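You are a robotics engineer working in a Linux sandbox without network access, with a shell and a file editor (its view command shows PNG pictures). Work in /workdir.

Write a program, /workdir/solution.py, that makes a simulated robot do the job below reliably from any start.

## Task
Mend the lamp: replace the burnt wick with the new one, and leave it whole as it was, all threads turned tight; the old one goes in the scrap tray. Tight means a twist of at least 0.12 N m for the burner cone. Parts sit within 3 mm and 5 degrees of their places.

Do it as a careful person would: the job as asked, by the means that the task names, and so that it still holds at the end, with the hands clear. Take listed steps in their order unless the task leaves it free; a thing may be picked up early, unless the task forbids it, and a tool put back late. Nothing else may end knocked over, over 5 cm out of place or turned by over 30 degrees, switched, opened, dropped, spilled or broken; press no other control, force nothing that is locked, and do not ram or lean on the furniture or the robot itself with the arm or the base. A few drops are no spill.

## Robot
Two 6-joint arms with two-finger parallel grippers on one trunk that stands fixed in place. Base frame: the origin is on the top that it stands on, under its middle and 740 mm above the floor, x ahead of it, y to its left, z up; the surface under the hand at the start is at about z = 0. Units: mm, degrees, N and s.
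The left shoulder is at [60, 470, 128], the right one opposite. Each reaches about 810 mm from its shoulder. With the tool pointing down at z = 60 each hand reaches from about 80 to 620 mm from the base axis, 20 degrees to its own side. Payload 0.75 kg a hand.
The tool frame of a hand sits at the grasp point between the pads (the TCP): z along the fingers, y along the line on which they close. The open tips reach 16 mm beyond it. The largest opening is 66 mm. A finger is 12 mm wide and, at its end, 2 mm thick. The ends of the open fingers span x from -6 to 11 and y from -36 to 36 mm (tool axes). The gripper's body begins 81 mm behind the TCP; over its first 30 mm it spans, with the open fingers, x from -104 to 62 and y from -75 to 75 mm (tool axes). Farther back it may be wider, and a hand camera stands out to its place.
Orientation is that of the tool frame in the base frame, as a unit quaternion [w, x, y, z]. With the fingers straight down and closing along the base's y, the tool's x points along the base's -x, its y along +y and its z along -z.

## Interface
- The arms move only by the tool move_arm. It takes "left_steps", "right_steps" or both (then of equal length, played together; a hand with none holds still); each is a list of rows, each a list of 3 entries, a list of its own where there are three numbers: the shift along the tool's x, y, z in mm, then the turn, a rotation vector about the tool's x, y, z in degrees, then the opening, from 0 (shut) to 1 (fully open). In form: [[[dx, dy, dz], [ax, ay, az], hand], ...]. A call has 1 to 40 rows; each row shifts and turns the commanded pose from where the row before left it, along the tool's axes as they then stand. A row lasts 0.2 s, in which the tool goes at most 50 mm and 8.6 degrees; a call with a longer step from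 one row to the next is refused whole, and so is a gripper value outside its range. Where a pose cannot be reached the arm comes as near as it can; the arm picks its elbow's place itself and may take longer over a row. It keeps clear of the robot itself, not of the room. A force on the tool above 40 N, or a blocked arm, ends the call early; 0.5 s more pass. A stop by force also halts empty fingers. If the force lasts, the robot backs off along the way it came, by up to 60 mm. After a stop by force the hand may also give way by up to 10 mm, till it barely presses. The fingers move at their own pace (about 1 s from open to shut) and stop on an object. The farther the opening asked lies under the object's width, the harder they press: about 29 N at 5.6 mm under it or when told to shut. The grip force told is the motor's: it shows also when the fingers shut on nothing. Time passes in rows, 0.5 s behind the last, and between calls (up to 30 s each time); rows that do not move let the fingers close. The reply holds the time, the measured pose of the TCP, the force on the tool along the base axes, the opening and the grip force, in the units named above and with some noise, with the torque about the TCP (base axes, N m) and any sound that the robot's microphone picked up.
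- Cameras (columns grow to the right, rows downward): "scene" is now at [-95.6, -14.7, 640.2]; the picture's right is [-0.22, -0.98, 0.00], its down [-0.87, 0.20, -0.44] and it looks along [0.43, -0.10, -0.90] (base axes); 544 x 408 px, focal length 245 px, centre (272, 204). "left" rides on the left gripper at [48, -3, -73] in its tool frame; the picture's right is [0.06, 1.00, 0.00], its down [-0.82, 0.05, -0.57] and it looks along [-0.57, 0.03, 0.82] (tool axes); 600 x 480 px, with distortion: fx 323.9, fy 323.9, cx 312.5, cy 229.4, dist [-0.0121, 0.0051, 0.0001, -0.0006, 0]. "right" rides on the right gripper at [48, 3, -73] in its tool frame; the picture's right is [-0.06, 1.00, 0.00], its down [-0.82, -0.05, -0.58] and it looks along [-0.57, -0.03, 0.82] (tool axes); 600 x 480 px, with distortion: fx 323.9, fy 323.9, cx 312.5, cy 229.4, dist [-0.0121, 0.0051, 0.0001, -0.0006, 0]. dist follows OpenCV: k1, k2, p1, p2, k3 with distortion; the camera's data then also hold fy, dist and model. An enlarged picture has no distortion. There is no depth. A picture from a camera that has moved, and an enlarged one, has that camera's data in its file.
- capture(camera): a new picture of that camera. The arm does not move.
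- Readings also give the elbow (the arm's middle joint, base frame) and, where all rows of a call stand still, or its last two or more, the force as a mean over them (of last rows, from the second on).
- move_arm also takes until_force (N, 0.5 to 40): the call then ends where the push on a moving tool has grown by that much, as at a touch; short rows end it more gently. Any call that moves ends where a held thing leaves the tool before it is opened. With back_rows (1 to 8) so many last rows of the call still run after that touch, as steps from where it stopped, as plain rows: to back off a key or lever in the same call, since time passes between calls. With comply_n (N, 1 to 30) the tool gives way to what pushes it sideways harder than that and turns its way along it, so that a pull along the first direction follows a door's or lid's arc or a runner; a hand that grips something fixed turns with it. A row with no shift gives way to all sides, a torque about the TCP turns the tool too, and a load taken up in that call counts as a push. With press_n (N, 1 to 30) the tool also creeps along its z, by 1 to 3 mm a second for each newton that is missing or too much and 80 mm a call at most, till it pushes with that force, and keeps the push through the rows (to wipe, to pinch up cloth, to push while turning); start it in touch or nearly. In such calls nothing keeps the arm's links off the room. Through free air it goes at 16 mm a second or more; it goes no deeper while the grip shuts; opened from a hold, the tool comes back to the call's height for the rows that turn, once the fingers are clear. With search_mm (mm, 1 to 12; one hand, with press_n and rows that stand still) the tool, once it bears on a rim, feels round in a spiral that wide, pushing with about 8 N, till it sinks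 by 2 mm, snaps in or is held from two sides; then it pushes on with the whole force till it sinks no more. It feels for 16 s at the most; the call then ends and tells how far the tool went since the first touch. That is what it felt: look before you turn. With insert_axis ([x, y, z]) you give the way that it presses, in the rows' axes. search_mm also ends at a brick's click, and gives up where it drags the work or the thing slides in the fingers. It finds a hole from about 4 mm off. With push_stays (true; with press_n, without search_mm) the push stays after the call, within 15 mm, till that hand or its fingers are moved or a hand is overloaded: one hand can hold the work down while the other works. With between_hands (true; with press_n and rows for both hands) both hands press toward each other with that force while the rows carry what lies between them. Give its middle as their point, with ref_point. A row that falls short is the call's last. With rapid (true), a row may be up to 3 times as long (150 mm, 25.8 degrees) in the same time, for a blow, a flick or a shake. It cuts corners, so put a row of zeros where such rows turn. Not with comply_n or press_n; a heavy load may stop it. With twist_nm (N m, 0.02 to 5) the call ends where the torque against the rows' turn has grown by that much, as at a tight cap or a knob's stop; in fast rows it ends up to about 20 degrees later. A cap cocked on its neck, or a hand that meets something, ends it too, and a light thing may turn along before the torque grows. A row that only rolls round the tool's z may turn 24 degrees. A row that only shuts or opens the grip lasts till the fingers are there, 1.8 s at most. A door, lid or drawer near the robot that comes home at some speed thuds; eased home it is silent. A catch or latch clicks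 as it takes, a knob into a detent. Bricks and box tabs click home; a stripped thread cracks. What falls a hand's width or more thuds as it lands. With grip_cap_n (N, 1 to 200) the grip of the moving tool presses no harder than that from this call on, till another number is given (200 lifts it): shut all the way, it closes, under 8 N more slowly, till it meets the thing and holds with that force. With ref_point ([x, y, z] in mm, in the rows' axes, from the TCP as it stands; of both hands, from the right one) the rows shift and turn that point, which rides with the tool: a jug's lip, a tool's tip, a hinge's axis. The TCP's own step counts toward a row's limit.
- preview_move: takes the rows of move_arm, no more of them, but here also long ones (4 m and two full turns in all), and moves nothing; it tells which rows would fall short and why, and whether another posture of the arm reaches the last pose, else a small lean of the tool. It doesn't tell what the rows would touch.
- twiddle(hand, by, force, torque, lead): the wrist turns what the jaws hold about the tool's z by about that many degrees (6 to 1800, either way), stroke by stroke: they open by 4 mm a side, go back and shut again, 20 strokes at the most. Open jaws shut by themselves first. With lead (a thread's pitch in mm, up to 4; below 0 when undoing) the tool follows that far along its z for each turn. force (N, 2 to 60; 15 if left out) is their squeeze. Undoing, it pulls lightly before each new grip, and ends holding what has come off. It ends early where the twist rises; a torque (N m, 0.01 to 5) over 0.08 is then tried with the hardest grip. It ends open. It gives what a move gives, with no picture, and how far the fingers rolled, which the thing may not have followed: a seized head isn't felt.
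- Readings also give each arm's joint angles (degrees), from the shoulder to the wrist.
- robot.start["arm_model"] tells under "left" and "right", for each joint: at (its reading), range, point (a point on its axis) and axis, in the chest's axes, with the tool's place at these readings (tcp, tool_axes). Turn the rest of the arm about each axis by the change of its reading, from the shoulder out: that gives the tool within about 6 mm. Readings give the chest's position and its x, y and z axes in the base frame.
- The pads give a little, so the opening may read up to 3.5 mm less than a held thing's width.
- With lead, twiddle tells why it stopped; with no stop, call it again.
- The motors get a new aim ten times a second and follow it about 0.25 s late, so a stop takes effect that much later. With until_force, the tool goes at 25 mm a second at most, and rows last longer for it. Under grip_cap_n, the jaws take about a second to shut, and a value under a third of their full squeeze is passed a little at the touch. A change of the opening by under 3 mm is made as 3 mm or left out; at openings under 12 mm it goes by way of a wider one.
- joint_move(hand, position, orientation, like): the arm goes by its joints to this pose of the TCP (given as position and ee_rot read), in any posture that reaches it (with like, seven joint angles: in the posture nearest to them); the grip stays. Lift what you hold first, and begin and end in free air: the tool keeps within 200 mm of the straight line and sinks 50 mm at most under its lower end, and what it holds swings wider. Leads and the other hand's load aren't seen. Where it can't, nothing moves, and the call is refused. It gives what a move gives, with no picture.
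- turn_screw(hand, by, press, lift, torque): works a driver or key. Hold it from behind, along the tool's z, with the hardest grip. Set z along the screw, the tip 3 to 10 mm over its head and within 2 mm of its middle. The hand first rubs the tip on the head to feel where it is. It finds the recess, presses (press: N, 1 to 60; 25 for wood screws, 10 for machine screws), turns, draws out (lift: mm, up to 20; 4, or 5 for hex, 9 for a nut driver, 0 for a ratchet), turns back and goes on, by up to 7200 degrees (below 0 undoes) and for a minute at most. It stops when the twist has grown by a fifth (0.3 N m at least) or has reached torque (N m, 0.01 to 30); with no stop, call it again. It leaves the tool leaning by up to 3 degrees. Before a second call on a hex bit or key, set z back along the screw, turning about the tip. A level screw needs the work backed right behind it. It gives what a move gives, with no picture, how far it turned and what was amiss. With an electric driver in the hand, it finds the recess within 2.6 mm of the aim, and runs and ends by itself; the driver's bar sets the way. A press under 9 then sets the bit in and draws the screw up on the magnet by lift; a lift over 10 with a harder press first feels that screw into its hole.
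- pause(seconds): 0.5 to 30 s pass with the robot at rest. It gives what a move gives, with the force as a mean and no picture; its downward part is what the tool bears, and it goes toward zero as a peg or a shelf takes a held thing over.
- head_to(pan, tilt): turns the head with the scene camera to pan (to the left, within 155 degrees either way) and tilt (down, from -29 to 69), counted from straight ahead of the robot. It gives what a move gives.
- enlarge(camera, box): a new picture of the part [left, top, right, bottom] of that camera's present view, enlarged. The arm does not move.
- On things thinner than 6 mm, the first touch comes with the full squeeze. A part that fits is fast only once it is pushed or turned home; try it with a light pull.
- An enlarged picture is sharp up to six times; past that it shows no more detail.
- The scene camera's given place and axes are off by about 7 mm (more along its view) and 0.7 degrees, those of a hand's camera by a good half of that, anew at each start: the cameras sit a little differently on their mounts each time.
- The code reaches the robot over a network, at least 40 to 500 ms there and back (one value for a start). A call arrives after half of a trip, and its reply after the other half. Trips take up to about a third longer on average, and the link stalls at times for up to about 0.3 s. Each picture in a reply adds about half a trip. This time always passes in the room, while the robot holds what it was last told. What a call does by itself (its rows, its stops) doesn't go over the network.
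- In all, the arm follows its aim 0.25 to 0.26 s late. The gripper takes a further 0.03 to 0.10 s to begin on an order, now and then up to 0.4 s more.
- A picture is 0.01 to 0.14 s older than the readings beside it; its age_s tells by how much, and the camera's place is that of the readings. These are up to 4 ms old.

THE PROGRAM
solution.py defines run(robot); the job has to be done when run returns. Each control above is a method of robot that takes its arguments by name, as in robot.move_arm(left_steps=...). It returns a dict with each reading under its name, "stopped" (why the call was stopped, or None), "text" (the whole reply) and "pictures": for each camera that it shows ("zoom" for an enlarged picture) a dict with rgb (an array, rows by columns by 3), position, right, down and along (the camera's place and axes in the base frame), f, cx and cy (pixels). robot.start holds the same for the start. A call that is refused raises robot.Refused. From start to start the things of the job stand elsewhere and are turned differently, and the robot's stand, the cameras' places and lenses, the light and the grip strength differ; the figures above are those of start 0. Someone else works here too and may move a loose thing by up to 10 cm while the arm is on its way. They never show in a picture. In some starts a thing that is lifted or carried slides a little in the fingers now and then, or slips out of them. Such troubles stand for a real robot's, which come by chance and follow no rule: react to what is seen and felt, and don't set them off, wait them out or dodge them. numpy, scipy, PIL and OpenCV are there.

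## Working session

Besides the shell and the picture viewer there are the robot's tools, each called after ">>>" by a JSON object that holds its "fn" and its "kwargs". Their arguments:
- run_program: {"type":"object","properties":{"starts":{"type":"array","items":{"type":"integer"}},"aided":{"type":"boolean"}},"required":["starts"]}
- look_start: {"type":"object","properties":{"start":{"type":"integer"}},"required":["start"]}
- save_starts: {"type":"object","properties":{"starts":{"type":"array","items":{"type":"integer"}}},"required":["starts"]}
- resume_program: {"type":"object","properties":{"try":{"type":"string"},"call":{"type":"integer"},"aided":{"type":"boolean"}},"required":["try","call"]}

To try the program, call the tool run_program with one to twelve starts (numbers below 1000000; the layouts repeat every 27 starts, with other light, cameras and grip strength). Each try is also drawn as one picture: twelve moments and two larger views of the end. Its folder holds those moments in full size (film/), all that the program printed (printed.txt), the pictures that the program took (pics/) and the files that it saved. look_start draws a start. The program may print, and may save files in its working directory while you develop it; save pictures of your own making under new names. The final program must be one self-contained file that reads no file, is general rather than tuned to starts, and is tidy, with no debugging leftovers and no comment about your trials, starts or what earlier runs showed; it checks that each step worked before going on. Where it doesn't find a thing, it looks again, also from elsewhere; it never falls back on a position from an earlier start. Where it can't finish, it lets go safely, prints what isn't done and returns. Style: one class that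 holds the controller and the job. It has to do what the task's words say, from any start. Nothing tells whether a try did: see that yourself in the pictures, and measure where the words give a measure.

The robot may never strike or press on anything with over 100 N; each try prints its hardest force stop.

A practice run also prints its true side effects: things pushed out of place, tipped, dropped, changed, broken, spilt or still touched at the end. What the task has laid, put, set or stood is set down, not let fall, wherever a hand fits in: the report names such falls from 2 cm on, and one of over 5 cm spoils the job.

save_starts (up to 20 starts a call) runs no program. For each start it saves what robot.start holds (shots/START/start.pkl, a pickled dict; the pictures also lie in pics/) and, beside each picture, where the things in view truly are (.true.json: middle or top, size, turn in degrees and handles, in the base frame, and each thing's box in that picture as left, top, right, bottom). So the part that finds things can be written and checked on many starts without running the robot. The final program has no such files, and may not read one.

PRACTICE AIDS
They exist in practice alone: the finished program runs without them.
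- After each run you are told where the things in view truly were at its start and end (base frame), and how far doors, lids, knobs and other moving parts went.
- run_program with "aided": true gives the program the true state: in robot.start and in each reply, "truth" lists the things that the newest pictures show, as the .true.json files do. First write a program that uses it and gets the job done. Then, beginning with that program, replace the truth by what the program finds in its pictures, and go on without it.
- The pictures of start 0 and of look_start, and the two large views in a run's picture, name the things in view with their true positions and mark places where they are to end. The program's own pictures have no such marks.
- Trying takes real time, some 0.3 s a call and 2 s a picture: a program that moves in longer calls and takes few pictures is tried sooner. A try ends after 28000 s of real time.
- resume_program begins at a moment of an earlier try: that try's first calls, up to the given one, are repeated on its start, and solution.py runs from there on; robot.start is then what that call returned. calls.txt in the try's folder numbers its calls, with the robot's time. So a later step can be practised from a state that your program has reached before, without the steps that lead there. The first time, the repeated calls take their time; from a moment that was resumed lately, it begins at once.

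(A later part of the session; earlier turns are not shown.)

```bash
cd /workdir && cat src/b_motion.py && cat src/e_job.py && cat build.py
```

```text
    # ------------------------------------------------------------- kinematics

    @staticmethod
    def about(axis, degrees):
        """Rotation matrices about the x, y or z axis (0, 1, 2)."""
        angle = np.radians(degrees)
        i, j = (axis + 1) % 3, (axis + 2) % 3
        matrix = np.zeros(np.shape(angle) + (3, 3))
        matrix[..., axis, axis] = 1
        matrix[..., i, i] = matrix[..., j, j] = np.cos(angle)
        matrix[..., j, i], matrix[..., i, j] = np.sin(angle), -np.sin(angle)
        return matrix

    @staticmethod
    def turned(vector):
        """Rotation matrix of a rotation vector."""
        return cv2.Rodrigues(np.radians(np.asarray(vector, float)))[0]

    def links(self, hand, joints):
        """Elbow, wrist, grasp point and tool axes for (arrays of) joint angles."""
        q = np.moveaxis(np.asarray(joints, float), -1, 0)
        waist = self.about(2, q[0])
        elbow = self.shoulder[hand] + UPPER_ARM * (waist @ self.about(1, q[1] + UPPER_ARM_BEND))[..., 2]
        forearm = waist @ self.about(1, q[1] + q[2])
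        wrist = elbow + FOREARM * forearm[..., 2]
        axes = forearm @ self.about(2, q[3]) @ self.about(1, q[4]) @ self.about(2, q[5])
        return elbow, wrist, wrist + HAND * axes[..., 2], axes

    def solve(self, hand, point, axes):
        """Joint angles for (arrays of) tool poses; NaN where out of reach."""
        wrist = point - HAND * axes[..., 2] - self.shoulder[hand]
        span = np.linalg.norm(wrist, axis=-1)
        lean = np.arccos(wrist[..., 2] / span)
        with np.errstate(invalid="ignore"):
            upper = lean - np.arccos((span ** 2 + UPPER_ARM ** 2 - FOREARM ** 2) / (2 * span * UPPER_ARM))
            fore = lean + np.arccos((span ** 2 + FOREARM ** 2 - UPPER_ARM ** 2) / (2 * span * FOREARM))
            waist, upper, fore = np.degrees([np.arctan2(wrist[..., 1], wrist[..., 0]), upper, fore])
            rest = self.about(1, -fore) @ self.about(2, -waist) @ axes
            roll, pitch, spin = np.degrees([np.arctan2(rest[..., 1, 2], rest[..., 0, 2]),
                                            np.arccos(rest[..., 2, 2]),
                                            np.arctan2(rest[..., 2, 1], -rest[..., 2, 0])])
        upper = upper - UPPER_ARM_BEND
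        return np.stack([waist, upper, fore - upper, roll, pitch, spin], -1)

    def pointing_down(self, heading, lean=0.0):
        """Tool axes with the camera looking toward heading and the fingers leaning that way."""
        return self.about(2, heading) @ self.about(1, 180 - np.asarray(lean, float))

    def offsets(self, hand, state=None):
        """What has to be added to a hand's joint readings to get the true angles."""
        return (self.state if state is None else state)[self.slot[hand]][:6]

    def tool(self, hand, joints=None, state=None):
        """True grasp point and tool axes, by default as the hand stands now."""
        joints = self.joints[hand] if joints is None else joints
        return self.links(hand, joints + self.offsets(hand, state))[2:]

    def joints_for(self, hand, point, axes):
        """Joint readings at which the tool truly has this pose."""
        return self.solve(hand, point, axes) - self.offsets(hand)

    @staticmethod
    def within_range(joints, slack=0.0):
        return np.all((joints > JOINT_LOW - slack) & (joints < JOINT_HIGH + slack), axis=-1)

    # ----------------------------------------------------------------- motion

    def take_in(self, reply):
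        """Keep the readings of a reply."""
        self.reading = reply
        for hand in HANDS:
            w, x, y, z = reply[hand + "_ee_rot"]
            self.joints[hand] = self.solve(hand, np.array(reply[hand + "_position"], float),
                                           Rotation.from_quat([x, y, z, w]).as_matrix())
        return reply

    def width(self, hand):
        return self.reading[hand + "_grip_width"]

    def play(self, hand, commands, **options):
        """Send commanded joint angles as rows; tell whether they all ran."""
        rows = []
        point, axes = self.links(hand, self.command[hand])[2:]
        for next_point, next_axes in zip(*self.links(hand, commands)[2:]):
            turn = Rotation.from_matrix(axes.T @ next_axes).as_rotvec(degrees=True)
            pieces = int(max(np.linalg.norm(next_point - point) / 48, np.linalg.norm(turn) / 8.4)) + 1
            shift = (next_point - point) / pieces
            for _ in range(pieces):
                rows.append([(axes.T @ shift).tolist(), (turn / pieces).tolist(), self.opening[hand]])
                axes = axes @ self.turned(turn / pieces)
            point, axes = next_point, next_axes
        self.command[hand] = commands[-1]
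        for first in range(0, len(rows), 40):
            reply = self.take_in(self.robot.move_arm(**{hand + "_steps": rows[first:first + 40]}, **options))
            if reply["stopped"] or "out of reach" in reply["text"]:
                self.command[hand] = self.joints[hand] + WEIGHT_LEAD
                return False
        return True

    def follow(self, hand, path, free=True, gain=1.0, rest=1, **options):
        """Lead the joints along a path of readings, making up for their friction.

        After a move through free air the lead is known again, so the record of
        the commanded pose is set from the readings; in touch it is left alone.
        """
        commands, before = [], self.joints[hand] if free else self.goal[hand]
        lead = self.command[hand] - before
        for joints in path:
            moving = np.abs(joints - before) > 0.025
            self.way[hand] = np.where(moving, np.sign(joints - before), self.way[hand])
            full = WEIGHT_LEAD + FRICTION_LEAD * self.way[hand]
            lead = np.where(moving, lead + gain * (full - lead), lead)
            before = np.where(moving, joints, before)
            commands.append(joints + lead)
        self.goal[hand] = path[-1]
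        done = self.play(hand, np.array(commands + commands[-1:] * rest), **options)
        if free or not done:
            self.command[hand] = self.joints[hand] + (WEIGHT_LEAD + FRICTION_LEAD * self.way[hand]) * done
            self.goal[hand] = self.joints[hand]
        return done

    @staticmethod
    def easing(steps):
        """Shares of a way at which rows end: at least that many, slow at both ends."""
        count = int(np.ceil(steps)) + 2
        speed = np.minimum(np.minimum(np.arange(count) + 1, count - np.arange(count)), 3)
        return np.cumsum(speed) / speed.sum()

    def straight(self, hand, point, axes, step, start=None):
        """Joint readings along a straight line to a true pose."""
        from_point, from_axes = self.tool(hand, start)
        turn = Rotation.from_matrix(axes @ from_axes.T).as_rotvec(degrees=True)
        shares = self.easing(max(np.linalg.norm(point - from_point) / step, np.linalg.norm(turn) / 5))
        path = self.joints_for(hand, from_point + np.outer(shares, point - from_point),
                               Rotation.from_rotvec(np.outer(shares, turn), degrees=True).as_matrix() @ from_axes)
        if not self.within_range(path, 3.5).all():
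            raise RuntimeError(f"the {hand} hand cannot reach where it has to go")
        return path

    def move(self, hand, point, axes=None, step=15.0, within=None, tip=(0, 0, 0)):
        """Go straight to a true pose, and correct till the tip is within so many mm."""
        axes = self.tool(hand)[1] if axes is None else axes
        done = self.follow(hand, self.straight(hand, point, axes, step))
        for _ in range(4 if within and done else 0):
            now_point, now_axes = self.tool(hand)
            if np.linalg.norm(now_point - point + (now_axes - axes) @ tip) < within:
                break
            self.follow(hand, [self.joints_for(hand, point, axes)], gain=0.8)
        return done

    def fingers(self, hand, opening, **options):
        """Open or shut the fingers to so many mm and tell how wide they stand."""
        self.opening[hand] = float(np.clip(opening / FULL_OPENING, 0, 1))
        self.play(hand, np.array([self.command[hand]] * 3), **options)
        return self.width(hand)


    def push_lead(self, hand, force):
        """How far the commands must lead the joints for the tool to push with a force."""
        nudged = self.links(hand, self.joints[hand] + 0.01 * np.eye(6))[2] - self.links(hand, self.joints[hand])[2]
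        torque = nudged @ force / np.radians(10)
        return WEIGHT_LEAD + FRICTION_LEAD * np.tanh(torque / 0.5) + torque / STIFFNESS
    def __init__(self, robot):
        self.robot = robot
        self.state, self.covariance, self.slot = np.zeros(0), np.zeros((0, 0)), {}
        self.things, self.shapes, self.wires = {}, {}, {}
        self.shoulder, self.mount, self.joints = {}, {}, {}
        for hand, side in zip(HANDS, (1, -1)):
            self.shoulder[hand] = np.add(robot.start["chest position"], robot.start["arm_model"][hand]["point"][1])
            lens_axes = np.array([(0.0599 * side, 0.9982, 0), (-0.8165, 0.049 * side, -0.5753), (-0.5743, 0.0344 * side, 0.818)])
            self.mount[hand] = np.array([47.85, -2.9 * side, -72.95]), Rotation.from_matrix(lens_axes.T).as_matrix()
            self.track(hand, np.zeros(12), [1, 1, 1.2, 2, 2.5, 2] + [3, 2.5, 4] + [0.3] * 3)
        self.track("scene", np.zeros(6), [5] * 3 + [0.5] * 3)
        self.take_in(robot.start)
        self.opening = {hand: 1.0 for hand in HANDS}
        self.way = {hand: np.zeros(6) for hand in HANDS}
        self.command, self.goal, self.last_look = dict(self.joints), dict(self.joints), dict(self.joints)

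    @staticmethod
    def raised(shape, height):
        return [[(r, z + height, surface) for r, z, surface in line] for line in shape]
import sys,glob
src=''.join(open(f).read() for f in sorted(glob.glob('src/*.py')))
open('core.py','w').write(src)
if len(sys.argv)>1: open('solution.py','w').write(src+''.join('\n\n'+open(f).read() for f in sys.argv[1:] if f!='final'))
```

```bash
cd /workdir && cat src/c_vision.py
```

```text
    # ------------------------------------------------------------- estimation

    def track(self, name, mean, sigma):
        """Give a name six or more numbers in the filter, forgetting what was known of it."""
        if name not in self.slot:
            self.slot[name] = np.arange(len(self.state), len(self.state) + len(mean))
            self.state = np.r_[self.state, mean]
            self.covariance = np.pad(self.covariance, (0, len(mean)))
        slot = self.slot[name]
        self.state[slot] = mean
        self.covariance[slot, :] = self.covariance[:, slot] = 0
        self.doubt(name, sigma)

    def doubt(self, name, sigma):
        slot = self.slot[name][:len(sigma)]
        self.covariance[slot, slot] += np.square(sigma)

    def put(self, name, point, axes=None, hand=None, sigma=(10, 10, 0.1, 0.05, 0.05, 0)):
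        """Record a thing at a pose in the base frame, or in a hand's tool frame."""
        self.things[name] = SimpleNamespace(axes=np.eye(3) if axes is None else axes, hand=hand)
        self.track(name, np.r_[point, 0, 0, 0], sigma)

    def local_pose(self, name, state=None):
        numbers = (self.state if state is None else state)[self.slot[name]]
        return numbers[:3], self.turned(numbers[3:]) @ self.things[name].axes

    def pose(self, name, state=None):
        """A thing's origin and axes in the base frame."""
        point, axes = self.local_pose(name, state)
        if self.things[name].hand:
            tool_point, tool_axes = self.tool(self.things[name].hand, state=state)
            return tool_point + tool_axes @ point, tool_axes @ axes
        return point.copy(), axes

    def where(self, name):
        return self.pose(name)[0]

    def eye(self, view, state=None):
        """True place and axes of the camera that took a view."""
        error = (self.state if state is None else state)[self.slot[view.camera]][-6:]
        if view.camera == "scene":
            return view.point + error[:3], self.turned(error[3:]) @ view.axes
        point, axes = self.tool(view.camera, view.joints, state)
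        mount_point, mount_axes = self.mount[view.camera]
        return point + axes @ (mount_point + error[:3]), axes @ self.turned(error[3:]) @ mount_axes

    # ---------------------------------------------------------------- pictures

    def view_of(self, camera, picture):
        """A picture with its lens, and its brightness and warmth as two channels."""
        root = np.sqrt(picture["rgb"].astype(np.float32) + 4)
        tint = np.dstack([root.mean(2), root[..., 0] - root[..., 2]])
        return SimpleNamespace(
            camera=camera, tint=cv2.GaussianBlur(tint, (0, 0), 0.8), slopes={},
            joints=self.joints.get(camera), width=self.width(camera) if camera in HANDS else None,
            size=np.array(tint.shape[1::-1]), point=np.array(picture["position"], float),
            axes=Rotation.from_matrix(np.array([picture[k] for k in ("right", "down", "along")]).T).as_matrix(),
            focal=np.array([picture["f"], picture.get("fy", picture["f"])]),
            centre=np.array([picture["cx"], picture["cy"]]) - 0.5, lens=picture.get("dist", np.zeros(5)))

    def snap(self, camera):
        if camera in HANDS:
            moved = np.abs(self.joints[camera] - self.last_look[camera]).max()
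            self.last_look[camera] = self.joints[camera]
            self.doubt(camera, np.full(6, min(0.03 + 0.006 * moved, 0.2)))
        return self.view_of(camera, self.robot.capture(camera=camera)["pictures"][camera])

    @staticmethod
    def pixels(view, points):
        """Where points, given in the camera's frame, show in the picture."""
        flat = np.clip(points[..., :2] / np.maximum(points[..., 2:], 1.0), -3, 3)
        x, y = flat[..., 0], flat[..., 1]
        k1, k2, p1, p2, k3 = view.lens
        r2 = x * x + y * y
        radial = 1 + r2 * (k1 + r2 * (k2 + r2 * k3))
        bent = np.stack([x * radial + 2 * p1 * x * y + p2 * (r2 + 2 * x * x),
                         y * radial + 2 * p2 * x * y + p1 * (r2 + 2 * y * y)], -1)
        return view.centre + view.focal * bent

    def project(self, view, name, points, state=None):
        """Where points of a thing, given in its own frame, show in the picture."""
        eye_point, eye_axes = self.eye(view, state)
        point, axes = self.tool(view.camera, view.joints, state) if name == "fingers" else self.pose(name, state)
        return self.pixels(view, (points @ axes.T + point - eye_point) @ eye_axes)

    # ---------------------------------------------------------------- outlines

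    @staticmethod
    def finger_corners(view, side):
        """Four corners along the outline of a finger, as its camera sees it."""
        y = view.width / 2
        return np.array([(15.96, y + 8.85, -13.3), (9.055, y - 1.5, 16.7), (9.055, y, 16.7),
                         (-1.8, y, 16.82), (-9.27, y, -28.18)]) * (1, side, 1)

    def in_sight(self, view, spots):
        """Which picture points lie inside the frame and beside the fingers."""
        seen = np.all((spots > 3) & (spots < view.size - 4), axis=-1)
        for side in (1, -1) if view.camera in HANDS else ():
            back, _, top, tip, root = self.project(view, "fingers", self.finger_corners(view, side))
            shape = np.float32([top + 9 * (back - top), top, tip, tip + 9 * (root - tip)])
            seen &= [cv2.pointPolygonTest(shape, (float(x), float(y)), True) < -3 for x, y in spots]
        return seen

    @staticmethod
    def cast(bands, eye, rays):
        """First band of a turned part that each ray meets, and after how many ray lengths."""
        r0, z0, r1, z1 = bands.T
        rise = np.where(np.abs(z1 - z0) < 0.01, 0.01, z1 - z0)
        slope = (r1 - r0) / rise
        radius, growth = r0 + slope * (eye[2] - z0), slope * rays[:, 2:]
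        a = (rays[:, :2] ** 2).sum(1, keepdims=True) - growth ** 2
        b = (rays[:, :2] @ eye[:2])[:, None] - radius * growth
        square = b * b - a * (eye[:2] @ eye[:2] - radius ** 2)
        reach = np.full(a.shape, 1e6)
        for sign in (1, -1):
            t = (sign * np.sqrt(np.abs(square)) - b) / (a + 1e-12)
            share = (eye[2] + t * rays[:, 2:] - z0) / rise
            reach = np.where((square >= 0) & (t > 0) & (share >= 0) & (share <= 1) & (t < reach), t, reach)
        return reach.argmin(1), reach.min(1)

    def bands(self, name):
        """The conical bands of a turned thing, with their surfaces."""
        pairs = [pair for line in self.shapes[name] for pair in zip(line, line[1:])]
        return np.array([a[:2] + b[:2] for a, b in pairs], float), [b[2] for _, b in pairs]

    def contours(self, name, eye, spacing):
        """Points and tangents of all rims and flanks that may show as edges from an eye."""
        bands, surfaces = self.bands(name)
        points, tangents = [], []
        facing = []
        for (r0, z0, r1, z1), surface in zip(bands, surfaces):
            facing.append(lambda angle, r=r0, z=z0, dr=r1 - r0, dz=z1 - z0:
                          dz * (eye[0] * np.cos(angle) + eye[1] * np.sin(angle) - r) > dr * (eye[2] - z))
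            cosine = (r0 + (r1 - r0) * (eye[2] - z0) / (z1 - z0 + 1e-9)) / (np.hypot(*eye[:2]) + 1e-9)
            for sign in (1, -1) if abs(cosine) < 1 else ():
                angle = np.arctan2(eye[1], eye[0]) + sign * np.arccos(cosine)
                ends = np.array([(r * np.cos(angle), r * np.sin(angle), z) for r, z in ((r0, z0), (r1, z1))])
                length = np.linalg.norm(ends[1] - ends[0])
                count = int(length / spacing) + 1
                points.append(ends[0] + np.outer((np.arange(count) + 0.5) / count, ends[1] - ends[0]))
                tangents.append(np.tile((ends[1] - ends[0]) / length, (count, 1)))
        for k, band in enumerate(bands):
            joined = k + 1 < len(bands) and np.array_equal(bands[k + 1, :2], band[2:])
            opens = k == 0 or not np.array_equal(bands[k - 1, 2:], band[:2])
            for (r, z), inner in [(band[2:], joined)] + [(band[:2], False)] * opens:
                angle = np.linspace(0, 2 * np.pi, int(2 * np.pi * r / spacing) + 8 * (r > 0), endpoint=False)
                if inner and surfaces[k] == surfaces[k + 1]:
                    angle = angle[facing[k](angle) != facing[k + 1](angle)]
                points.append(np.c_[r * np.cos(angle), r * np.sin(angle), np.full(len(angle), z)])
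                tangents.append(np.c_[-np.sin(angle), np.cos(angle), 0 * angle])
        return np.vstack(points), np.vstack(tangents)

    def surfaces_met(self, name, eye, rays):
        """Surface and distance at which rays from the eye first meet a turned thing.

        Glass counts only on the thing whose outline is being drawn.
        """
        met, nearest = np.full(len(rays), "plain", object), np.full(len(rays), 1e6)
        for other in self.things.keys() & self.shapes.keys():
            bands, surfaces = self.bands(other)
            solid = np.array([other == name or not s.startswith("glass") for s in surfaces])
            if solid.any():
                point, axes = self.pose(other)
                band, reach = self.cast(bands[solid], (eye - point) @ axes, rays @ axes)
                met = np.where(reach < nearest, np.array(surfaces, object)[solid][band], met)
                nearest = np.minimum(reach, nearest)
        return met, nearest

    def outline(self, view, name):
        """The edges that a thing should show: points, tangents and the change in tint across them."""
        if name in self.wires or name == "fingers":
            points, tangents, steps = self.wire_outline(view, name)
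        else:
            eye = self.eye(view)[0]
            point, axes = self.pose(name)
            size = self.bands(name)[0].max()
            spacing = min(5 * np.linalg.norm(eye - point) / view.focal[0], size / 25)
            points, tangents = self.contours(name, (eye - point) @ axes, max(spacing, size / 60))
            rays = points @ axes.T + point - eye
            distance = np.linalg.norm(rays, axis=1, keepdims=True)
            aside = np.cross(rays, tangents @ axes.T)
            aside *= 0.12 / (np.linalg.norm(aside, axis=1, keepdims=True) + 1e-9)
            (back, back_at), (front, front_at) = (self.surfaces_met(name, eye, (rays + s * aside) / distance)
                                                  for s in (-1, 1))
            gaps = np.array([back_at, front_at]) - distance.T
            keep = (gaps.max(0) > -1.5) & (gaps.min(0) > -5) & (gaps.min(0) < 5) & (back != front)
            steps = np.array([np.subtract(TINT[b.split()[0]], TINT[a.split()[0]]) for a, b in zip(back, front)])
            points, tangents, steps = points[keep], tangents[keep], steps[keep]
        if name != "fingers":
            seen = self.in_sight(view, self.project(view, name, points))
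            points, tangents, steps = points[seen], tangents[seen], steps[seen]
        return SimpleNamespace(name=name, points=points, tangents=tangents,
                               steps=steps / np.maximum(np.linalg.norm(steps, axis=1, keepdims=True), 1e-6))

    def wire_outline(self, view, name):
        """Edges given as straight lines: (from, to, points, change in tint from left to right)."""
        lines = self.wires.get(name, [])
        for side in (1, -1) if name == "fingers" else ():
            back, thin, top, tip, root = self.finger_corners(view, side)
            lines = lines + [(a, b, n, (side, 0)) for a, b, n in ((back, thin, 25), (top, tip, 8), (tip, root, 25))]
        points, tangents, steps = [], [], []
        for a, b, count, step in lines:
            along = np.subtract(b, a)
            points += [a + share * along for share in (np.arange(count) + 1) / (count + 1)]
            tangents += [along / np.linalg.norm(along)] * count
            steps += [step] * count
        return np.array(points), np.array(tangents), np.array(steps, float)

    def on_picture(self, view, edges, state=None):
        """Picture points of an outline and the unit normals there."""
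        spots, ahead = self.project(view, edges.name, np.array([edges.points, edges.points + 0.01 * edges.tangents]), state)
        along = ahead - spots
        return spots, along[:, ::-1] * (-1, 1) / (np.linalg.norm(along, axis=1, keepdims=True) + 1e-12)

    # ----------------------------------------------------------------- fitting

    @staticmethod
    def agreement(slope, steps):
        """How well slopes of tint bear out expected steps, from -1 to 1; no step expects any edge."""
        along = slope[..., 0] * steps[..., 0] + slope[..., 1] * steps[..., 1]
        strength = np.where(steps.any(-1), along, 0.5 * np.abs(slope[..., 0]))
        return strength, strength / (np.abs(strength) + 0.35)

    def best_shifts(self, view, edges, radius, count=1):
        """Shifts within a radius (pixels) that lay an outline best on the picture, with their scores."""
        spots, normals = self.on_picture(view, edges)
        signed = np.flatnonzero(edges.steps.any(1))
        if len(signed) < 8:
            return []
        stride = 2 if np.ptp(spots, axis=0).max() > 70 else 1
        if stride not in view.slopes:
            smooth = cv2.GaussianBlur(view.tint, (0, 0), 0.4 + 1.3 * (stride - 1))
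            slopes = np.dstack([np.gradient(smooth, axis=1), np.gradient(smooth, axis=0)]) * stride
            view.slopes[stride] = np.pad(slopes, ((160, 160), (160, 160), (0, 0)))
        shifts = np.arange(-int(min(radius, 150)), int(min(radius, 150)) + 1, stride)
        signed = signed[::len(signed) // 150 + 1]
        score = np.zeros((len(shifts), len(shifts)), np.float32)
        for k in signed:
            x, y = np.clip(np.round(spots[k]), 0, view.size - 1).astype(int) + 160 + shifts[0]
            window = view.slopes[stride][y:y + len(shifts) * stride:stride, x:x + len(shifts) * stride:stride]
            strength = window @ np.float32(np.outer(normals[k], edges.steps[k]).ravel())
            score += strength / (np.abs(strength) + 0.35) / len(signed)
        found = []
        for _ in range(count):
            row, column = np.unravel_index(score.argmax(), score.shape)
            found.append((score[row, column], np.array([shifts[column], shifts[row]], float)))
            score[max(row - 3, 0):row + 4, max(column - 3, 0):column + 4] = -1
        return found

    def nearest_edges(self, view, edges, spots, normals, spread):
        """For each outline point the offset to the likeliest edge along its normal, and its weight."""
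        along = np.arange(-np.ceil(2.5 * spread) - 1, np.ceil(2.5 * spread) + 1.1, 0.5)
        line = np.float32(spots[:, None] + normals[:, None] * along[:, None])
        tint = cv2.remap(view.tint, line, None, cv2.INTER_CUBIC, borderMode=cv2.BORDER_REPLICATE)
        strength, score = self.agreement(2 * np.gradient(tint, axis=1), edges.steps[:, None])
        peak = (strength[:, 1:-1] >= strength[:, 2:]) & (strength[:, 1:-1] > strength[:, :-2])
        weight = peak * np.maximum(score[:, 1:-1], 0) * np.exp(-0.5 * (along[1:-1] / spread) ** 2)
        row, best = np.arange(len(spots)), weight.argmax(1)
        before, top, after = (strength[row, best + k] for k in range(3))
        offset = along[best + 1] + 0.25 * (before - after) / np.minimum(before + after - 2 * top, -1e-6)
        return np.clip(offset, along[0], along[-1]), weight[row, best]

    def fit(self, view, edges, shift, loose):
        """Lay an outline on the picture's edges, starting from a shift.

        The thing's pose is given the extra doubt `loose`. Returns the quality of
        the fit and its normal equations, without changing the filter.
        """
        own = self.slot.get(edges.name, np.zeros(0, int))
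        free = np.r_[self.slot[view.camera], own]
        prior = self.covariance[np.ix_(free, free)] + np.diag(np.r_[np.zeros(len(free) - len(own)), np.square(loose)])
        state = self.state.copy()
        aim = self.on_picture(view, edges)[0] + shift
        for round_, spread in enumerate((2, 2, 3, 2.5, 2, 1.5, 1.2, 1, 1, 1)):
            spots, normals = self.on_picture(view, edges, state)
            if round_ < 2:
                offset, weight = ((aim - spots) * normals).sum(1), np.ones(len(spots))
            else:
                offset, weight = self.nearest_edges(view, edges, spots, normals, spread)
            if round_ in (0, 2, 6):
                slope = np.zeros((len(spots), len(free)))
                for column, index in enumerate(free):
                    nudged = state.copy()
                    nudged[index] += 0.01
                    slope[:, column] = ((self.project(view, edges.name, edges.points, nudged) - spots) * normals).sum(1) * 100
            weighted = slope.T * weight / (0.4 * spread) ** 2 * min(1.0, 60 / len(spots))
            matrix = weighted @ slope
            vector = weighted @ (offset + slope @ (state - self.state)[free])
            gain = np.linalg.solve(np.eye(len(free)) + matrix @ prior, vector)
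            state[free] = self.state[free] + prior @ gain
        strain = gain @ prior @ gain
        return SimpleNamespace(quality=weight[edges.steps.any(1)].mean(), strain=strain, state=state, free=free,
                               matrix=matrix, vector=vector, evidence=vector @ prior @ gain)

    def adopt(self, name, found, loose):
        """Put a fit into the filter; a thing that is clearly not where it was has moved."""
        free, unit = found.free, np.eye(len(found.free))
        prior = self.covariance[np.ix_(free, free)]
        unmoved = found.vector @ prior @ np.linalg.solve(unit + found.matrix @ prior, found.vector)
        if found.evidence - unmoved > 12:
            self.doubt(name, loose)
        gain = self.covariance[:, free] @ np.linalg.inv(unit + found.matrix @ self.covariance[np.ix_(free, free)])
        self.state = self.state + gain @ found.vector
        self.covariance = self.covariance - gain @ found.matrix @ self.covariance[free]
        self.covariance = (self.covariance + self.covariance.T) / 2

    def measure(self, view, name, radius=25, loose=(15, 15, 0, 0, 0, 0), least=0.4):
        """Fit a thing near where it is believed to be; tell whether it was seen."""
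        loose = () if name == "fingers" else loose
        edges = self.outline(view, name)
        if edges.steps.any(1).sum() < 20:
            return False
        fits = [self.fit(view, edges, shift, loose) for _, shift in self.best_shifts(view, edges, radius, 3)]
        found = max(fits, key=lambda f: f.quality - 0.002 * f.strain)
        self.last_fit = found
        if found.quality < least or found.strain > 40:
            return False
        self.adopt(name, found, loose)
        return True
```

```bash
cd /workdir && cat dbg.py && cat exp.py && cat rec.py && cat prof.py && cat pr.sh snapf.py && cat mont.py tab.py && grep -n "def tile" -A16 vis0.py && ls runs && ls runs/015_start1 runs/015_start1/pics
```

```text
import pickle, copy, time
np.set_printoptions(precision=1, suppress=True, linewidth=200)


class Spy:
    def __init__(self, robot):
        self.robot, self.start, self.Refused = robot, robot.start, robot.Refused
        self.log, self.shots, self.truth = [('start', {}, self.lean(robot.start))], 0, {}
        self.note(robot.start)

    @staticmethod
    def lean(r):
        d = dict(r)
        d['pictures'] = {c: {a: b for a, b in p.items() if a != 'rgb'} for c, p in r.get('pictures', {}).items()}
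        return d

    def note(self, r):
        for t in r.get('truth') or []:
            self.truth[t['name']] = t

    def __getattr__(self, name):
        def call(**kw):
            r = getattr(self.robot, name)(**kw)
            self.log.append((name, kw, self.lean(r)))
            self.note(r)
            self.shots += bool(r.get('pictures'))
            if r.get('stopped') or name not in ('move_arm', 'capture', 'enlarge') or 'out of reach' in r['text'] or 'sound' in r['text'].lower():
                print('   call', len(self.log) - 1, name, '|', r.get('stopped'), '|', ' '.join(l for l in r['text'].splitlines() if not l.startswith(('left_', 'right_', 'chest', 'head', 'clock')))[:400])
            return r
        return call


class Dev(LampMender):
    KEEP = ('state', 'covariance', 'slot', 'things', 'shapes', 'wires', 'joints', 'reading')

    def __init__(self, robot):
        self.records = []
        super().__init__(Spy(robot))

    def view_of(self, camera, picture):
        view = super().view_of(camera, picture)
        view.shot = self.robot.shots
        self.record(view, 'snap', ())
        return view

    def record(self, view, what, args):
        d = {k: copy.deepcopy(getattr(self, k)) for k in self.KEEP if k != 'reading'}
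        d['reading'] = Spy.lean(self.reading)
        self.records.append(dict(self=d, shot=view.shot, camera=view.camera, what=what, args=args, call=len(self.robot.log) - 1, truth=dict(self.robot.truth)))

    def measure(self, view, name, *a, **k):
        self.record(view, 'measure', (name, a, k))
        self.last_fit = None
        ok = super().measure(view, name, *a, **k)
        f = self.last_fit
        print('   call', len(self.robot.log) - 1, 'shot', view.shot, 'rec', len(self.records) - 1, 'measure', name, ok, f and ('q %.2f strain %.1f' % (f.quality, f.strain)),
              self.where(name) if name in self.things else '', 'off', self.state[self.slot[view.camera]][:6])
        return ok

    def tell(self, hand, tag, aim=None):
        p, R = self.tool(hand)
        r = self.reading
        print('call', len(self.robot.log) - 1, 't', r['clock'], tag, hand, 'tcp', p, 'z', R[:, 2] * 57.3, '' if aim is None else ('err', p - aim), 'F', r[hand + '_contact_force'], 'T', r[hand + '_ft_torque'], 'w', r[hand + '_grip_width'], r[hand + '_grasp_force'])

    def dump(self):
        pickle.dump(dict(points=getattr(self, 'points', {}), log=self.robot.log, records=self.records, last={k: getattr(self, k) for k in self.KEEP if k != 'reading'}), open('log.pkl', 'wb'))

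    def checkpoint(self, tag):
        d = copy.deepcopy({k: v for k, v in self.__dict__.items() if k not in ('robot', 'records', 'points', 'last_fit', 'reading')})
        d['reading'] = Spy.lean(self.reading)
        self.__dict__.setdefault('points', {})[tag] = (len(self.robot.log) - 1, d)
        print('checkpoint', tag, len(self.robot.log) - 1)

    @classmethod
    def restore(cls, robot, blob):
        import base64, zlib
        self = cls.__new__(cls)
        self.__dict__.update(pickle.loads(zlib.decompress(base64.b64decode(blob))))
        self.robot, self.records = Spy(robot), []
        return self
def run(robot):
    m = Dev(robot)
    try:
        explore(m)
    finally:
        m.dump()


def glide(m, h, q):
    n = np.abs((q - m.joints[h]) / (6, 5, 5, 7, 6, 7)).max()
    m.follow(h, m.joints[h] + np.outer(m.easing(n), q - m.joints[h]))


def explore(m):
    m.view_of('scene', m.robot.start['pictures']['scene'])
    for h in HANDS:
        m.measure(m.view_of(h, m.robot.start['pictures'][h]), 'fingers', 30)
    def pose(h, waist, radial=180, z=360):
        a = waist * (-1 if h == 'left' else 1)
        return m.joints_for(h, np.r_[m.shoulder[h][:2] + radial * np.array([np.cos(np.radians(a)), np.sin(np.radians(a))]), z], m.pointing_down(a))
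    for h in HANDS:
        glide(m, h, pose(h, 20))
    for h in HANDS:
        for w, r, z in ((20, 180, 360), (55, 180, 360), (90, 180, 360), (70, 320, 335)):
            glide(m, h, pose(h, w, r, z)); m.tell(h, 'survey')
            m.snap(h)
        glide(m, h, pose(h, 0))
    h = 'left'
    glide(m, h, pose(h, 60, 380, 310))
    c = m.command[h].copy()
    for a in np.r_[np.linspace(0, 1, 11), np.linspace(1, -1, 21)[1:], np.linspace(-1, 0, 11)[1:]]:
        m.play(h, np.array([c + a * np.array([1, 1.5, -1.3, 1, 1, 1])] * 2))
        print('STEP', round(a, 2), *m.joints[h].round(2), *m.reading[h + '_contact_force'], *m.reading[h + '_ft_torque'])
from core import *
import dev,pickle,glob,copy
from vis0 import tile
np.set_printoptions(precision=2,suppress=True,linewidth=190)
class Run:
    def __init__(s,name):
        s.d='runs/'+name; s.L=pickle.load(open(s.d+'/log.pkl','rb')); s.recs=s.L['records']
        fs=sorted(glob.glob(s.d+'/pics/*.png')); first=[f for f in fs if '/000_' in f]; s.first=first; n=sum(bool(x[2].get('pictures')) for x in s.L['log'][1:]); s.fs=[None]+[f for f in fs if f not in first][-n:]
        s.start=pickle.load(open('shots/0/start.pkl','rb'))
    def file(s,r):
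        return s.fs[r['shot']] if r['shot'] else s.d+'/pics/000_%s.png'%r['camera']
    def at(s,k,shapes=True):
        r=s.recs[k]
        class R: start=s.start
        m=LampMender(R); keep=(m.shapes,m.wires); m.__dict__.update(copy.deepcopy(r['self']))
        if not shapes: m.shapes,m.wires=keep
        p=dev.load(s.file(r)); v=m.view_of(r['camera'],p); v.rgb=p['rgb']
        return m,v,r
    def shot(s,n,**k):
        return s.at([i for i,r in enumerate(s.recs) if r['shot']==n][0],**k)
def over(m,v,names,s=1,state=None,gamma=.75):
    im=(255*(v.rgb/255.)**gamma).astype(np.uint8)
    if s!=1: im=cv2.resize(im,None,fx=s,fy=s,interpolation=cv2.INTER_CUBIC)
    for n in names:
        e=m.outline(v,n)
        if not len(e.points): continue
        uv=m.project(v,n,e.points,state)+.5; g=e.steps.any(1); dev.draw(im,uv[g],s=s,r=.8); dev.draw(im,uv[~g],(0,255,0),s=s,r=.8)
    return im
from rec import *
SH=dict(
 base=BASE,
 cone=[[(0,0,''),(17,0,'brass'),(17,18,'brass'),(16,18.5,'brass'),(15,24,'brass'),(12.5,29,'brass'),(9.5,32,'brass'),(7.5,31,'brass'),(0,31,'dark')]],
 chimney=[[(23,0,''),(23,10,'glass'),(27,22,'glass'),(29,35,'glass'),(26.5,50,'glass'),(20,68,'glass'),(17,85,'glass'),(17,124.5,'glass'),(17.5,125,'glass')]],
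 wick=WICK, shade=SHADE,
 old=[[(r,z,'dark') for r,z,s in WICK[0]]])
NAMES={'blue lamp base':'base','burner cone':'cone','glass chimney':'chimney','new wick':'wick','lamp shade':'shade','burnt wick':'old'}
def setup(R,n,skip=('old',),sh=SH):
    m,v,r=R.shot(n); m.shapes={k:sh[k] for k in sh if k not in skip}; m.things={}
    for t,k in NAMES.items():
        if t in r['truth'] and k not in skip:
            T=r['truth'][t]; m.put(k,np.r_[T['centre'][:2],round(T['foot_top_z'][0])],sigma=(.35,.35,.1,.02,.02,0))
    m.doubt(v.camera,np.full(6,.7))
    return m,v,r

def score(m,v,name):
    e=m.outline(v,name)
    if len(e.points)<10: return 0,0
    sp,nn=m.on_picture(v,e); off,w=m.nearest_edges(v,e,sp,nn,1.5); return (w*np.exp(-off**2/2)).mean(),len(w)
def refine(views,name,free,rounds=3):
    shape=[[list(p) for p in l] for l in views[0][0].shapes[name]]
    def tot():
        s=0
        for m,v in views: m.shapes[name]=[[tuple(p) for p in l] for l in shape]; s+=score(m,v,name)[0]
        return s/len(views)
    for rnd in range(rounds):
        for m,v in views:
            m.doubt(v.camera,np.full(6,.1)); m.measure(v,name,6,least=.2,loose=(0,)*6)
        best=tot()
        for group in free:
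            for d in (.6,-.6,.2,-.2):
                while True:
                    for l,i,c in group: shape[l][i][c]+=d
                    t=tot()
                    if t>best+5e-4: best=t
                    else:
                        for l,i,c in group: shape[l][i][c]-=d
                        break
        tot();print(name,round(best,3),[[(round(p[0],1),round(p[1],1)) for p in l] for l in shape])
    return shape
def prep(R,n,names,sh=SH,rad=60,**k):
    m,v,r=setup(R,n,sh=sh,**k);out=[]
    for k in names:
        m.last_fit=None;ok=m.measure(v,k,rad if not any(out) else 14,least=.25,loose=(0,)*6);out.append(ok)
        print(n,k,ok,m.last_fit and (round(m.last_fit.quality,2),round(m.last_fit.strain,1)),end='; ')
    print();return m,v
if __name__=='__main__':
    R=Run('014_start0');ims=[]
    V=[prep(R,n,names) for n,names in ((23,('wick','cone','base')),(24,('wick','cone','base')),(25,('wick','cone','base')),(26,('wick','cone','base')),(4,('cone','wick')),(5,('cone','wick')),(6,('cone','wick')))]
    refine(V[:6],'wick',[[(0,1,0),(0,2,0)],[(0,2,1),(0,3,1)],[(0,3,0),(0,4,0)],[(0,4,1),(0,5,1)],[(0,5,0),(0,6,0)],[(0,6,1),(0,7,1)],[(0,7,0),(0,8,0)],[(0,8,1),(0,9,1)]])
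    refine(V,'cone',[[(0,1,0),(0,2,0)],[(0,2,1),(0,3,1)],[(0,3,0)],[(0,4,0)],[(0,5,0)],[(0,6,0)],[(0,7,0)],[(0,7,1),(0,8,1)]])
    for m,v in V[1:2]+V[3:6]: ims.append(over(m,v,['base','cone','wick','chimney','shade'],1.5))
    tile(ims,2)
#!/bin/bash
sed -e "s/('err', array(//; s/]))/]/; s/blue lamp //; s/burner //" runs/$1/printed.txt | cut -c1-${2:-200}
import sys,pickle,base64,zlib
L=pickle.load(open(f'runs/{sys.argv[1]}/log.pkl','rb'))
if len(sys.argv)<3: print({k:v[0] for k,v in L['points'].items()}); sys.exit()
n,d=L['points'][sys.argv[2]]
open('snap.py','w').write('BLOB=%r\n'%base64.b64encode(zlib.compress(pickle.dumps(d))))
print('call',n)
import sys
from PIL import Image, ImageDraw
def mont(files,out,cols=3,scale=1.0):
    ims=[Image.open(f).convert('RGB') for f in files]
    ims=[i.resize((int(i.width*scale),int(i.height*scale)),Image.LANCZOS) for i in ims]
    w=max(i.width for i in ims);h=max(i.height for i in ims)
    rows=(len(ims)+cols-1)//cols
    m=Image.new('RGB',(w*min(cols,len(ims)),h*rows))
    for k,i in enumerate(ims):
        ImageDraw.Draw(i).text((2,2),'/'.join(files[k].split('/')[-3:]).replace('/pics',''),fill=(255,255,0))
        m.paste(i,(w*(k%cols),h*(k//cols)))
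    m.save(out)
if __name__=='__main__':
    mont(sys.argv[4:],sys.argv[1],int(sys.argv[2]),float(sys.argv[3]))
import json,pickle,numpy as np
for s in range(40):
    t=json.load(open(f'shots/{s}/pics/000_scene.true.json'))
    d=pickle.load(open(f'shots/{s}/start.pkl','rb'))
    o='';seen=set()
    for th in t['things']:
        c=th.get('centre',th.get('top'))
        if th['name'] in seen: continue
        seen.add(th['name'])
        if th['name'] in('glass chimney','lamp shade'):continue
        o+=f" |{th['name'][:5]} {c[0]},{c[1]} y{th['yaw']}".replace('.0','')
        if th['name']=='new wick' and th['tilt']: o+=f" TILT{th['tilt']} {th['size']}"
    p=d['pictures']['scene']
    print(s,o, 'L',np.round(d['left_position']).astype(int),'R',np.round(d['right_position']).astype(int), d.get('head pan, tilt'),np.round(p['position']).astype(int),p['f'],p['rgb'].shape[:2],'dist' in p)
103:def tile(ims,cols,out='pics/a.png',s=1):
104-    h=max(i.shape[0] for i in ims);w=max(i.shape[1] for i in ims);rows=-(-len(ims)//cols);M=np.zeros((h*rows,w*cols,3),np.uint8)
105-    for k,i in enumerate(ims): M[k//cols*h:k//cols*h+i.shape[0],k%cols*w:k%cols*w+i.shape[1]]=i
106-    if s!=1:M=cv2.resize(M,None,fx=s,fy=s,interpolation=cv2.INTER_AREA)
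107-    Image.fromarray(M).save(out)
002_start1
004_start24
004_start36
004_start4
005_start24
006_start0
007_start0
007_start27
008_start0
008_start1
008_start2
009_start0
010_start0
011_start0
012_start0
013_start0
014_start0
015_start1
015_start10
015_start11
015_start13
015_start15
015_start20
015_start23
015_start24
015_start4
015_start6
015_start8
015_start9
runs/015_start1:
calls.txt
film
film.png
log.pkl
pics
printed.txt
solution.py

runs/015_start1/pics:
000_left.json
000_left.png
000_right.json
000_right.png
000_scene.json
000_scene.png
005_left.json
005_left.png
007_left.json
007_left.png
010_left.json
010_left.png
012_left.json
012_left.png
016_right.json
016_right.png
018_right.json
018_right.png
021_right.json
021_right.png
023_right.json
023_right.png
```

```bash
cd /workdir && python3 tab.py && cat shots/0/pics/000_scene.true.json | head -120
```

```text
0  |blue  213,139 y-74 |new w 212,-83 y77 |scrap 31,-156 y-64 |leafl 300,490 y-70 L [289 304 307] R [ 301 -470  326] [-12.8, 63.6] [-96 -15 640] 245.3 (408, 544) False
1  |blue  57,189 y-103 |new w 158,69 y9 |scrap 231,-233 y-129 |leafl 333,275 y-94 L [364 418 306] R [ 300 -470  326] [10.5, 68.8] [-102   11  635] 246.1 (408, 544) False
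2  |blue  104,139 y-147 |new w 262,-55 y27 |scrap 40,-208 y-119 |leafl 454,420 y-97 L [285 433 307] R [ 300 -470  326] [-14.3, 68.8] [-103  -14  635] 202.7 (408, 544) False
3  |blue  160,154 y-29 |new w 121,-37 y77 |scrap 195,-222 y-101 |leafl 457,319 y-102 L [277 412 306] R [ 300 -470  326] [7.5, 55.9] [-85  10 650] 237.0 (408, 544) False
4  |blue  17,138 y-91 |new w 138,-140 y-3 TILT97 [17.0, 17.0, 52.0] |burne 17,138 y-91 |scrap 195,175 y-176 |leafl 445,413 y-76 L [295 371 337] R [ 301 -470  326] None [-113   84 1227] 465.5 (408, 544) False
5  |blue  76,189 y-109 |new w 263,3 y-47 |scrap 241,-202 y-98 |leafl 380,457 y-85 L [312 352 307] R [ 301 -470  326] [12.3, 68.8] [-102   13  635] 261.6 (408, 544) False
6  |blue  258,-47 y-20 |new w 138,126 y43 |scrap 217,-242 y-102 |leafl 450,367 y-97 L [300 471 326] R [ 272 -227  306] [1.0, 62.7] [-93   1 641] 237.6 (408, 544) False
7  |blue  75,218 y-164 |new w 106,54 y117 |scrap 128,-160 y84 |leafl 373,464 y-102 L [267 393 306] R [ 301 -470  327] [17.3, 68.2] [-103   18  635] 282.5 (408, 544) False
8  |blue  26,134 y-72 |new w 127,142 y-42 |scrap 201,-198 y-75 |leafl 332,429 y-94 L [326 474 352] R [ 300 -470  327] [0.6, 68.8] [-101    1  635] 211.3 (408, 544) False
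9  |blue  101,147 y-35 |new w 137,-14 y-173 |scrap 181,-161 y-126 |leafl 354,469 y-100 L [296 438 356] R [ 300 -470  326] None [-1363  -920   653] 560.5 (408, 544) False
10  |blue  201,113 y-17 |new w 240,-69 y114 |scrap 166,-267 y-58 |leafl 463,361 y-91 L [285 210 306] R [283 -67 305] [-16.5, 59.0] [-91 -20 646] 273.8 (408, 544) False
11  |blue  214,57 y-96 |new w 16,-134 y87 |burne 214,57 y-96 |scrap 131,-297 y-172 |leafl 410,315 y-86 L [280  76 304] R [ 268 -111  304] None [-511 -762 1075] 560.5 (408, 544) False
12  |blue  116,199 y-34 |new w 271,16 y176 |scrap 59,-206 y-67 |leafl 333,273 y-93 L [277 314 306] R [ 301 -470  327] [15.3, 65.7] [-99  17 638] 205.2 (408, 544) False
13  |blue  134,180 y-86 |new w 112,67 y-1 |scrap 242,-218 y-83 |leafl 387,381 y-101 L [260 373 307] R [ 301 -470  326] [7.9, 65.2] [-97   9 638] 204.6 (408, 544) False
14  |blue  83,153 y-85 |new w 206,50 y154 |scrap 230,-193 y-122 |leafl 421,439 y-93 L [305 382 306] R [ 300 -470  326] [13.9, 68.8] [-103   14  635] 261.7 (408, 544) False
15  |blue  198,17 y-128 |new w 114,155 y-134 |burne 198,17 y-128 |burnt 198,17 y-128 |scrap 64,-216 y-72 L [273  98 305] R [276 -88 304] [-8.9, 64.7] [-96 -10 639] 243.5 (408, 544) False
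16  |blue  228,116 y-74 |new w 165,-56 y150 |scrap 229,-239 y-84 |leafl 338,467 y-89 L [320 270 306] R [282 -72 304] [-7.7, 59.6] [-89 -10 645] 212.1 (408, 544) False
17  |blue  150,156 y-91 |new w 113,-13 y31 |scrap 139,-228 y-100 |leafl 442,455 y-103 L [295 346 350] R [ 300 -470  326] None [-1159 -1103   763] 560.5 (408, 544) False
18  |blue  219,74 y-119 |new w 71,133 y14 |scrap 219,-184 y-119 |leafl 305,384 y-90 L [310 282 306] R [281 -73 304] [-7.6, 66.2] [-98  -8 637] 211.5 (408, 544) False
19  |blue  138,105 y-51 |new w 272,1 y-12 |scrap 212,-215 y-125 |leafl 332,464 y-77 L [305 287 306] R [ 300 -470  326] [4.2, 54.8] [-83   6 651] 208.5 (408, 544) False
20  |blue  188,-4 y-59 |new w 173,135 y-91 |scrap 122,-192 y-82 L [270 105 305] R [ 302 -186  327] [-5.6, 64.1] [-95  -6 640] 272.3 (408, 544) False
21  |blue  121,164 y-72 |new w 233,49 y55 |scrap 5,-155 y-116 |leafl 327,481 y-86 L [284 434 335] R [ 300 -470  326] [-5.5, 68.7] [-101   -6  635] 269.2 (408, 544) False
22  |blue  65,137 y-97 |new w 211,74 y94 |scrap 160,-211 y153 |leafl 414,407 y-109 L [285 378 370] R [ 300 -470  326] [-5.7, 68.8] [-101   -6  635] 215.4 (408, 544) False
23  |blue  229,91 y-35 |new w 114,136 y-9 |burne 229,91 y-35 |scrap 245,-206 y-103 |leafl 350,428 y-91 L [284 213 307] R [ 301 -470  326] [-5.9, 64.0] [-95  -7 640] 212.6 (408, 544) False
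24  |blue  56,138 y-108 |new w 111,-9 y-105 |burne 56,138 y-108 |scrap 220,-111 y-104 |leafl 327,295 y-71 L [286 406 330] R [ 300 -470  326] [-1.7, 68.8] [-101   -2  635] 264.5 (408, 544) False
25  |blue  168,216 y-101 |new w 125,-105 y-44 |scrap 65,-239 y-110 |leafl 396,444 y-77 L [305 433 361] R [ 300 -470  327] [8.5, 68.8] [-102    9  635] 268.6 (408, 544) False
26  |blue  190,59 y-137 |new w 177,-66 y72 |burne 190,59 y-137 |scrap 200,-174 y-63 |leafl 382,422 y-77 L [265 120 306] R [283 -65 304] None [-205 -522  718] 468.3 (408, 544) False
27  |blue  213,139 y-74 |new w 212,-83 y77 |scrap 31,-156 y-64 |leafl 300,490 y-70 L [310 281 306] R [ 301 -470  326] [-3.3, 68.8] [-101   -3  635] 219.3 (408, 544) False
28  |blue  57,189 y-103 |new w 158,69 y9 |scrap 231,-233 y-129 |leafl 333,275 y-94 L [264 325 349] R [ 300 -470  326] [2.4, 65.3] [-96   3 638] 231.9 (408, 544) False
29  |blue  104,139 y-147 |new w 262,-55 y27 |scrap 40,-208 y-119 |leafl 454,420 y-97 L [352 382 306] R [ 300 -470  326] None [-119  761  998] 494.9 (408, 544) False
30  |blue  160,154 y-29 |new w 121,-37 y77 |scrap 195,-222 y-101 |leafl 457,319 y-102 L [294 299 336] R [ 301 -470  326] [-4.6, 54.2] [-82  -6 652] 210.9 (408, 544) False
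31  |blue  17,138 y-91 |new w 138,-140 y-3 TILT97 [17.0, 17.0, 52.0] |burne 17,138 y-91 |scrap 195,175 y-176 |leafl 445,413 y-76 L [332 422 307] R [ 300 -470  326] None [-105  179 1219] 395.4 (408, 544) False
32  |blue  76,189 y-109 |new w 263,3 y-47 |scrap 241,-202 y-98 |leafl 380,457 y-85 L [287 305 352] R [ 301 -470  326] [13.1, 68.8] [-103   13  635] 227.9 (408, 544) False
33  |blue  258,-47 y-20 |new w 138,126 y43 |scrap 217,-242 y-102 |leafl 450,367 y-97 L [301 470 330] R [ 278 -220  334] [4.7, 64.5] [-95   5 639] 232.7 (408, 544) False
34  |blue  75,218 y-164 |new w 106,54 y117 |scrap 128,-160 y84 |leafl 373,464 y-102 L [323 423 306] R [ 301 -470  327] None [-294  264 1204] 443.2 (408, 544) False
35  |blue  26,134 y-72 |new w 127,142 y-42 |burne 26,134 y-72 |scrap 201,-198 y-75 |leafl 332,429 y-94 L [360 446 306] R [ 300 -470  327] [-2.1, 68.8] [-101   -2  635] 216.3 (408, 544) False
36  |blue  101,147 y-35 |new w 137,-14 y-173 |scrap 181,-161 y-126 |leafl 354,469 y-100 L [285 307 362] R [ 300 -470  326] None [-1049  -706   524] 560.5 (408, 544) False
37  |blue  201,113 y-17 |new w 240,-69 y114 |scrap 166,-267 y-58 |leafl 462,362 y-91 L [280 216 306] R [ 300 -470  326] None [-333 -473  964] 505.9 (408, 544) False
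38  |blue  214,57 y-96 |new w 16,-134 y87 |burne 214,57 y-96 |burnt 214,57 y-96 |scrap 131,-297 y-172 |leafl 410,315 y-86 L [265 118 305] R [ 262 -124  305] [-8.2, 65.3] [-97  -9 638] 208.6 (408, 544) False
39  |blue  116,199 y-34 |new w 271,16 y176 |scrap 59,-206 y-67 |leafl 333,273 y-93 L [276 349 306] R [ 301 -470  326] [-1.4, 61.4] [-91  -2 643] 222.0 (408, 544) False
{"time_s": 0.0, "things": [{"name": "blue lamp base", "centre": [213.0, 139.0, 67.0], "size": [114.0, 114.0, 134.0], "yaw": -74.0, "tilt": 0, "foot_top_z": [0.0, 134.0], "box": [154, 179, 214, 238]}, {"name": "new wick", "centre": [212.0, -83.0, 26.0], "size": [17.0, 17.0, 52.0], "yaw": 77.0, "tilt": 0, "foot_top_z": [0.0, 52.0], "box": [269, 195, 275, 206]}, {"name": "glass chimney", "centre": [213.0, 139.0, 175.0], "size": [58.0, 58.0, 125.0], "yaw": -74.0, "tilt": 0, "foot_top_z": [112.0, 237.0], "box": [153, 166, 180, 192]}, {"name": "lamp shade", "centre": [213.0, 139.0, 165.0], "size": [104.0, 104.0, 76.0], "yaw": -74.0, "tilt": 0, "foot_top_z": [127.0, 203.0], "box": [153, 171, 202, 219]}, {"name": "scrap tray", "top": [31.0, -156.0, 4.0], "size": [124.0, 94.0], "yaw": -64.0}, {"name": "leaflet", "centre": [300.0, 490.0, 133.0], "size": [420.0, 193.0, 265.0], "yaw": -70.0, "tilt": 0, "foot_top_z": [0.0, 265.0], "box": [0, 101, 151, 281]}]}
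```

```bash
cd /workdir && python3 mont.py pics/a.png 4 0.8 runs/015_start1/pics/{005,007,010,012}_left.png runs/015_start1/pics/{016,018,021,023}_right.png runs/015_start1/pics/000_{scene,left,right}.png && python3 mont.py pics/b.png 4 0.8 runs/015_start4/pics/*_left.png runs/015_start4/pics/*_right.png runs/015_start4/pics/000_scene.png
```

```text
(no output)
```

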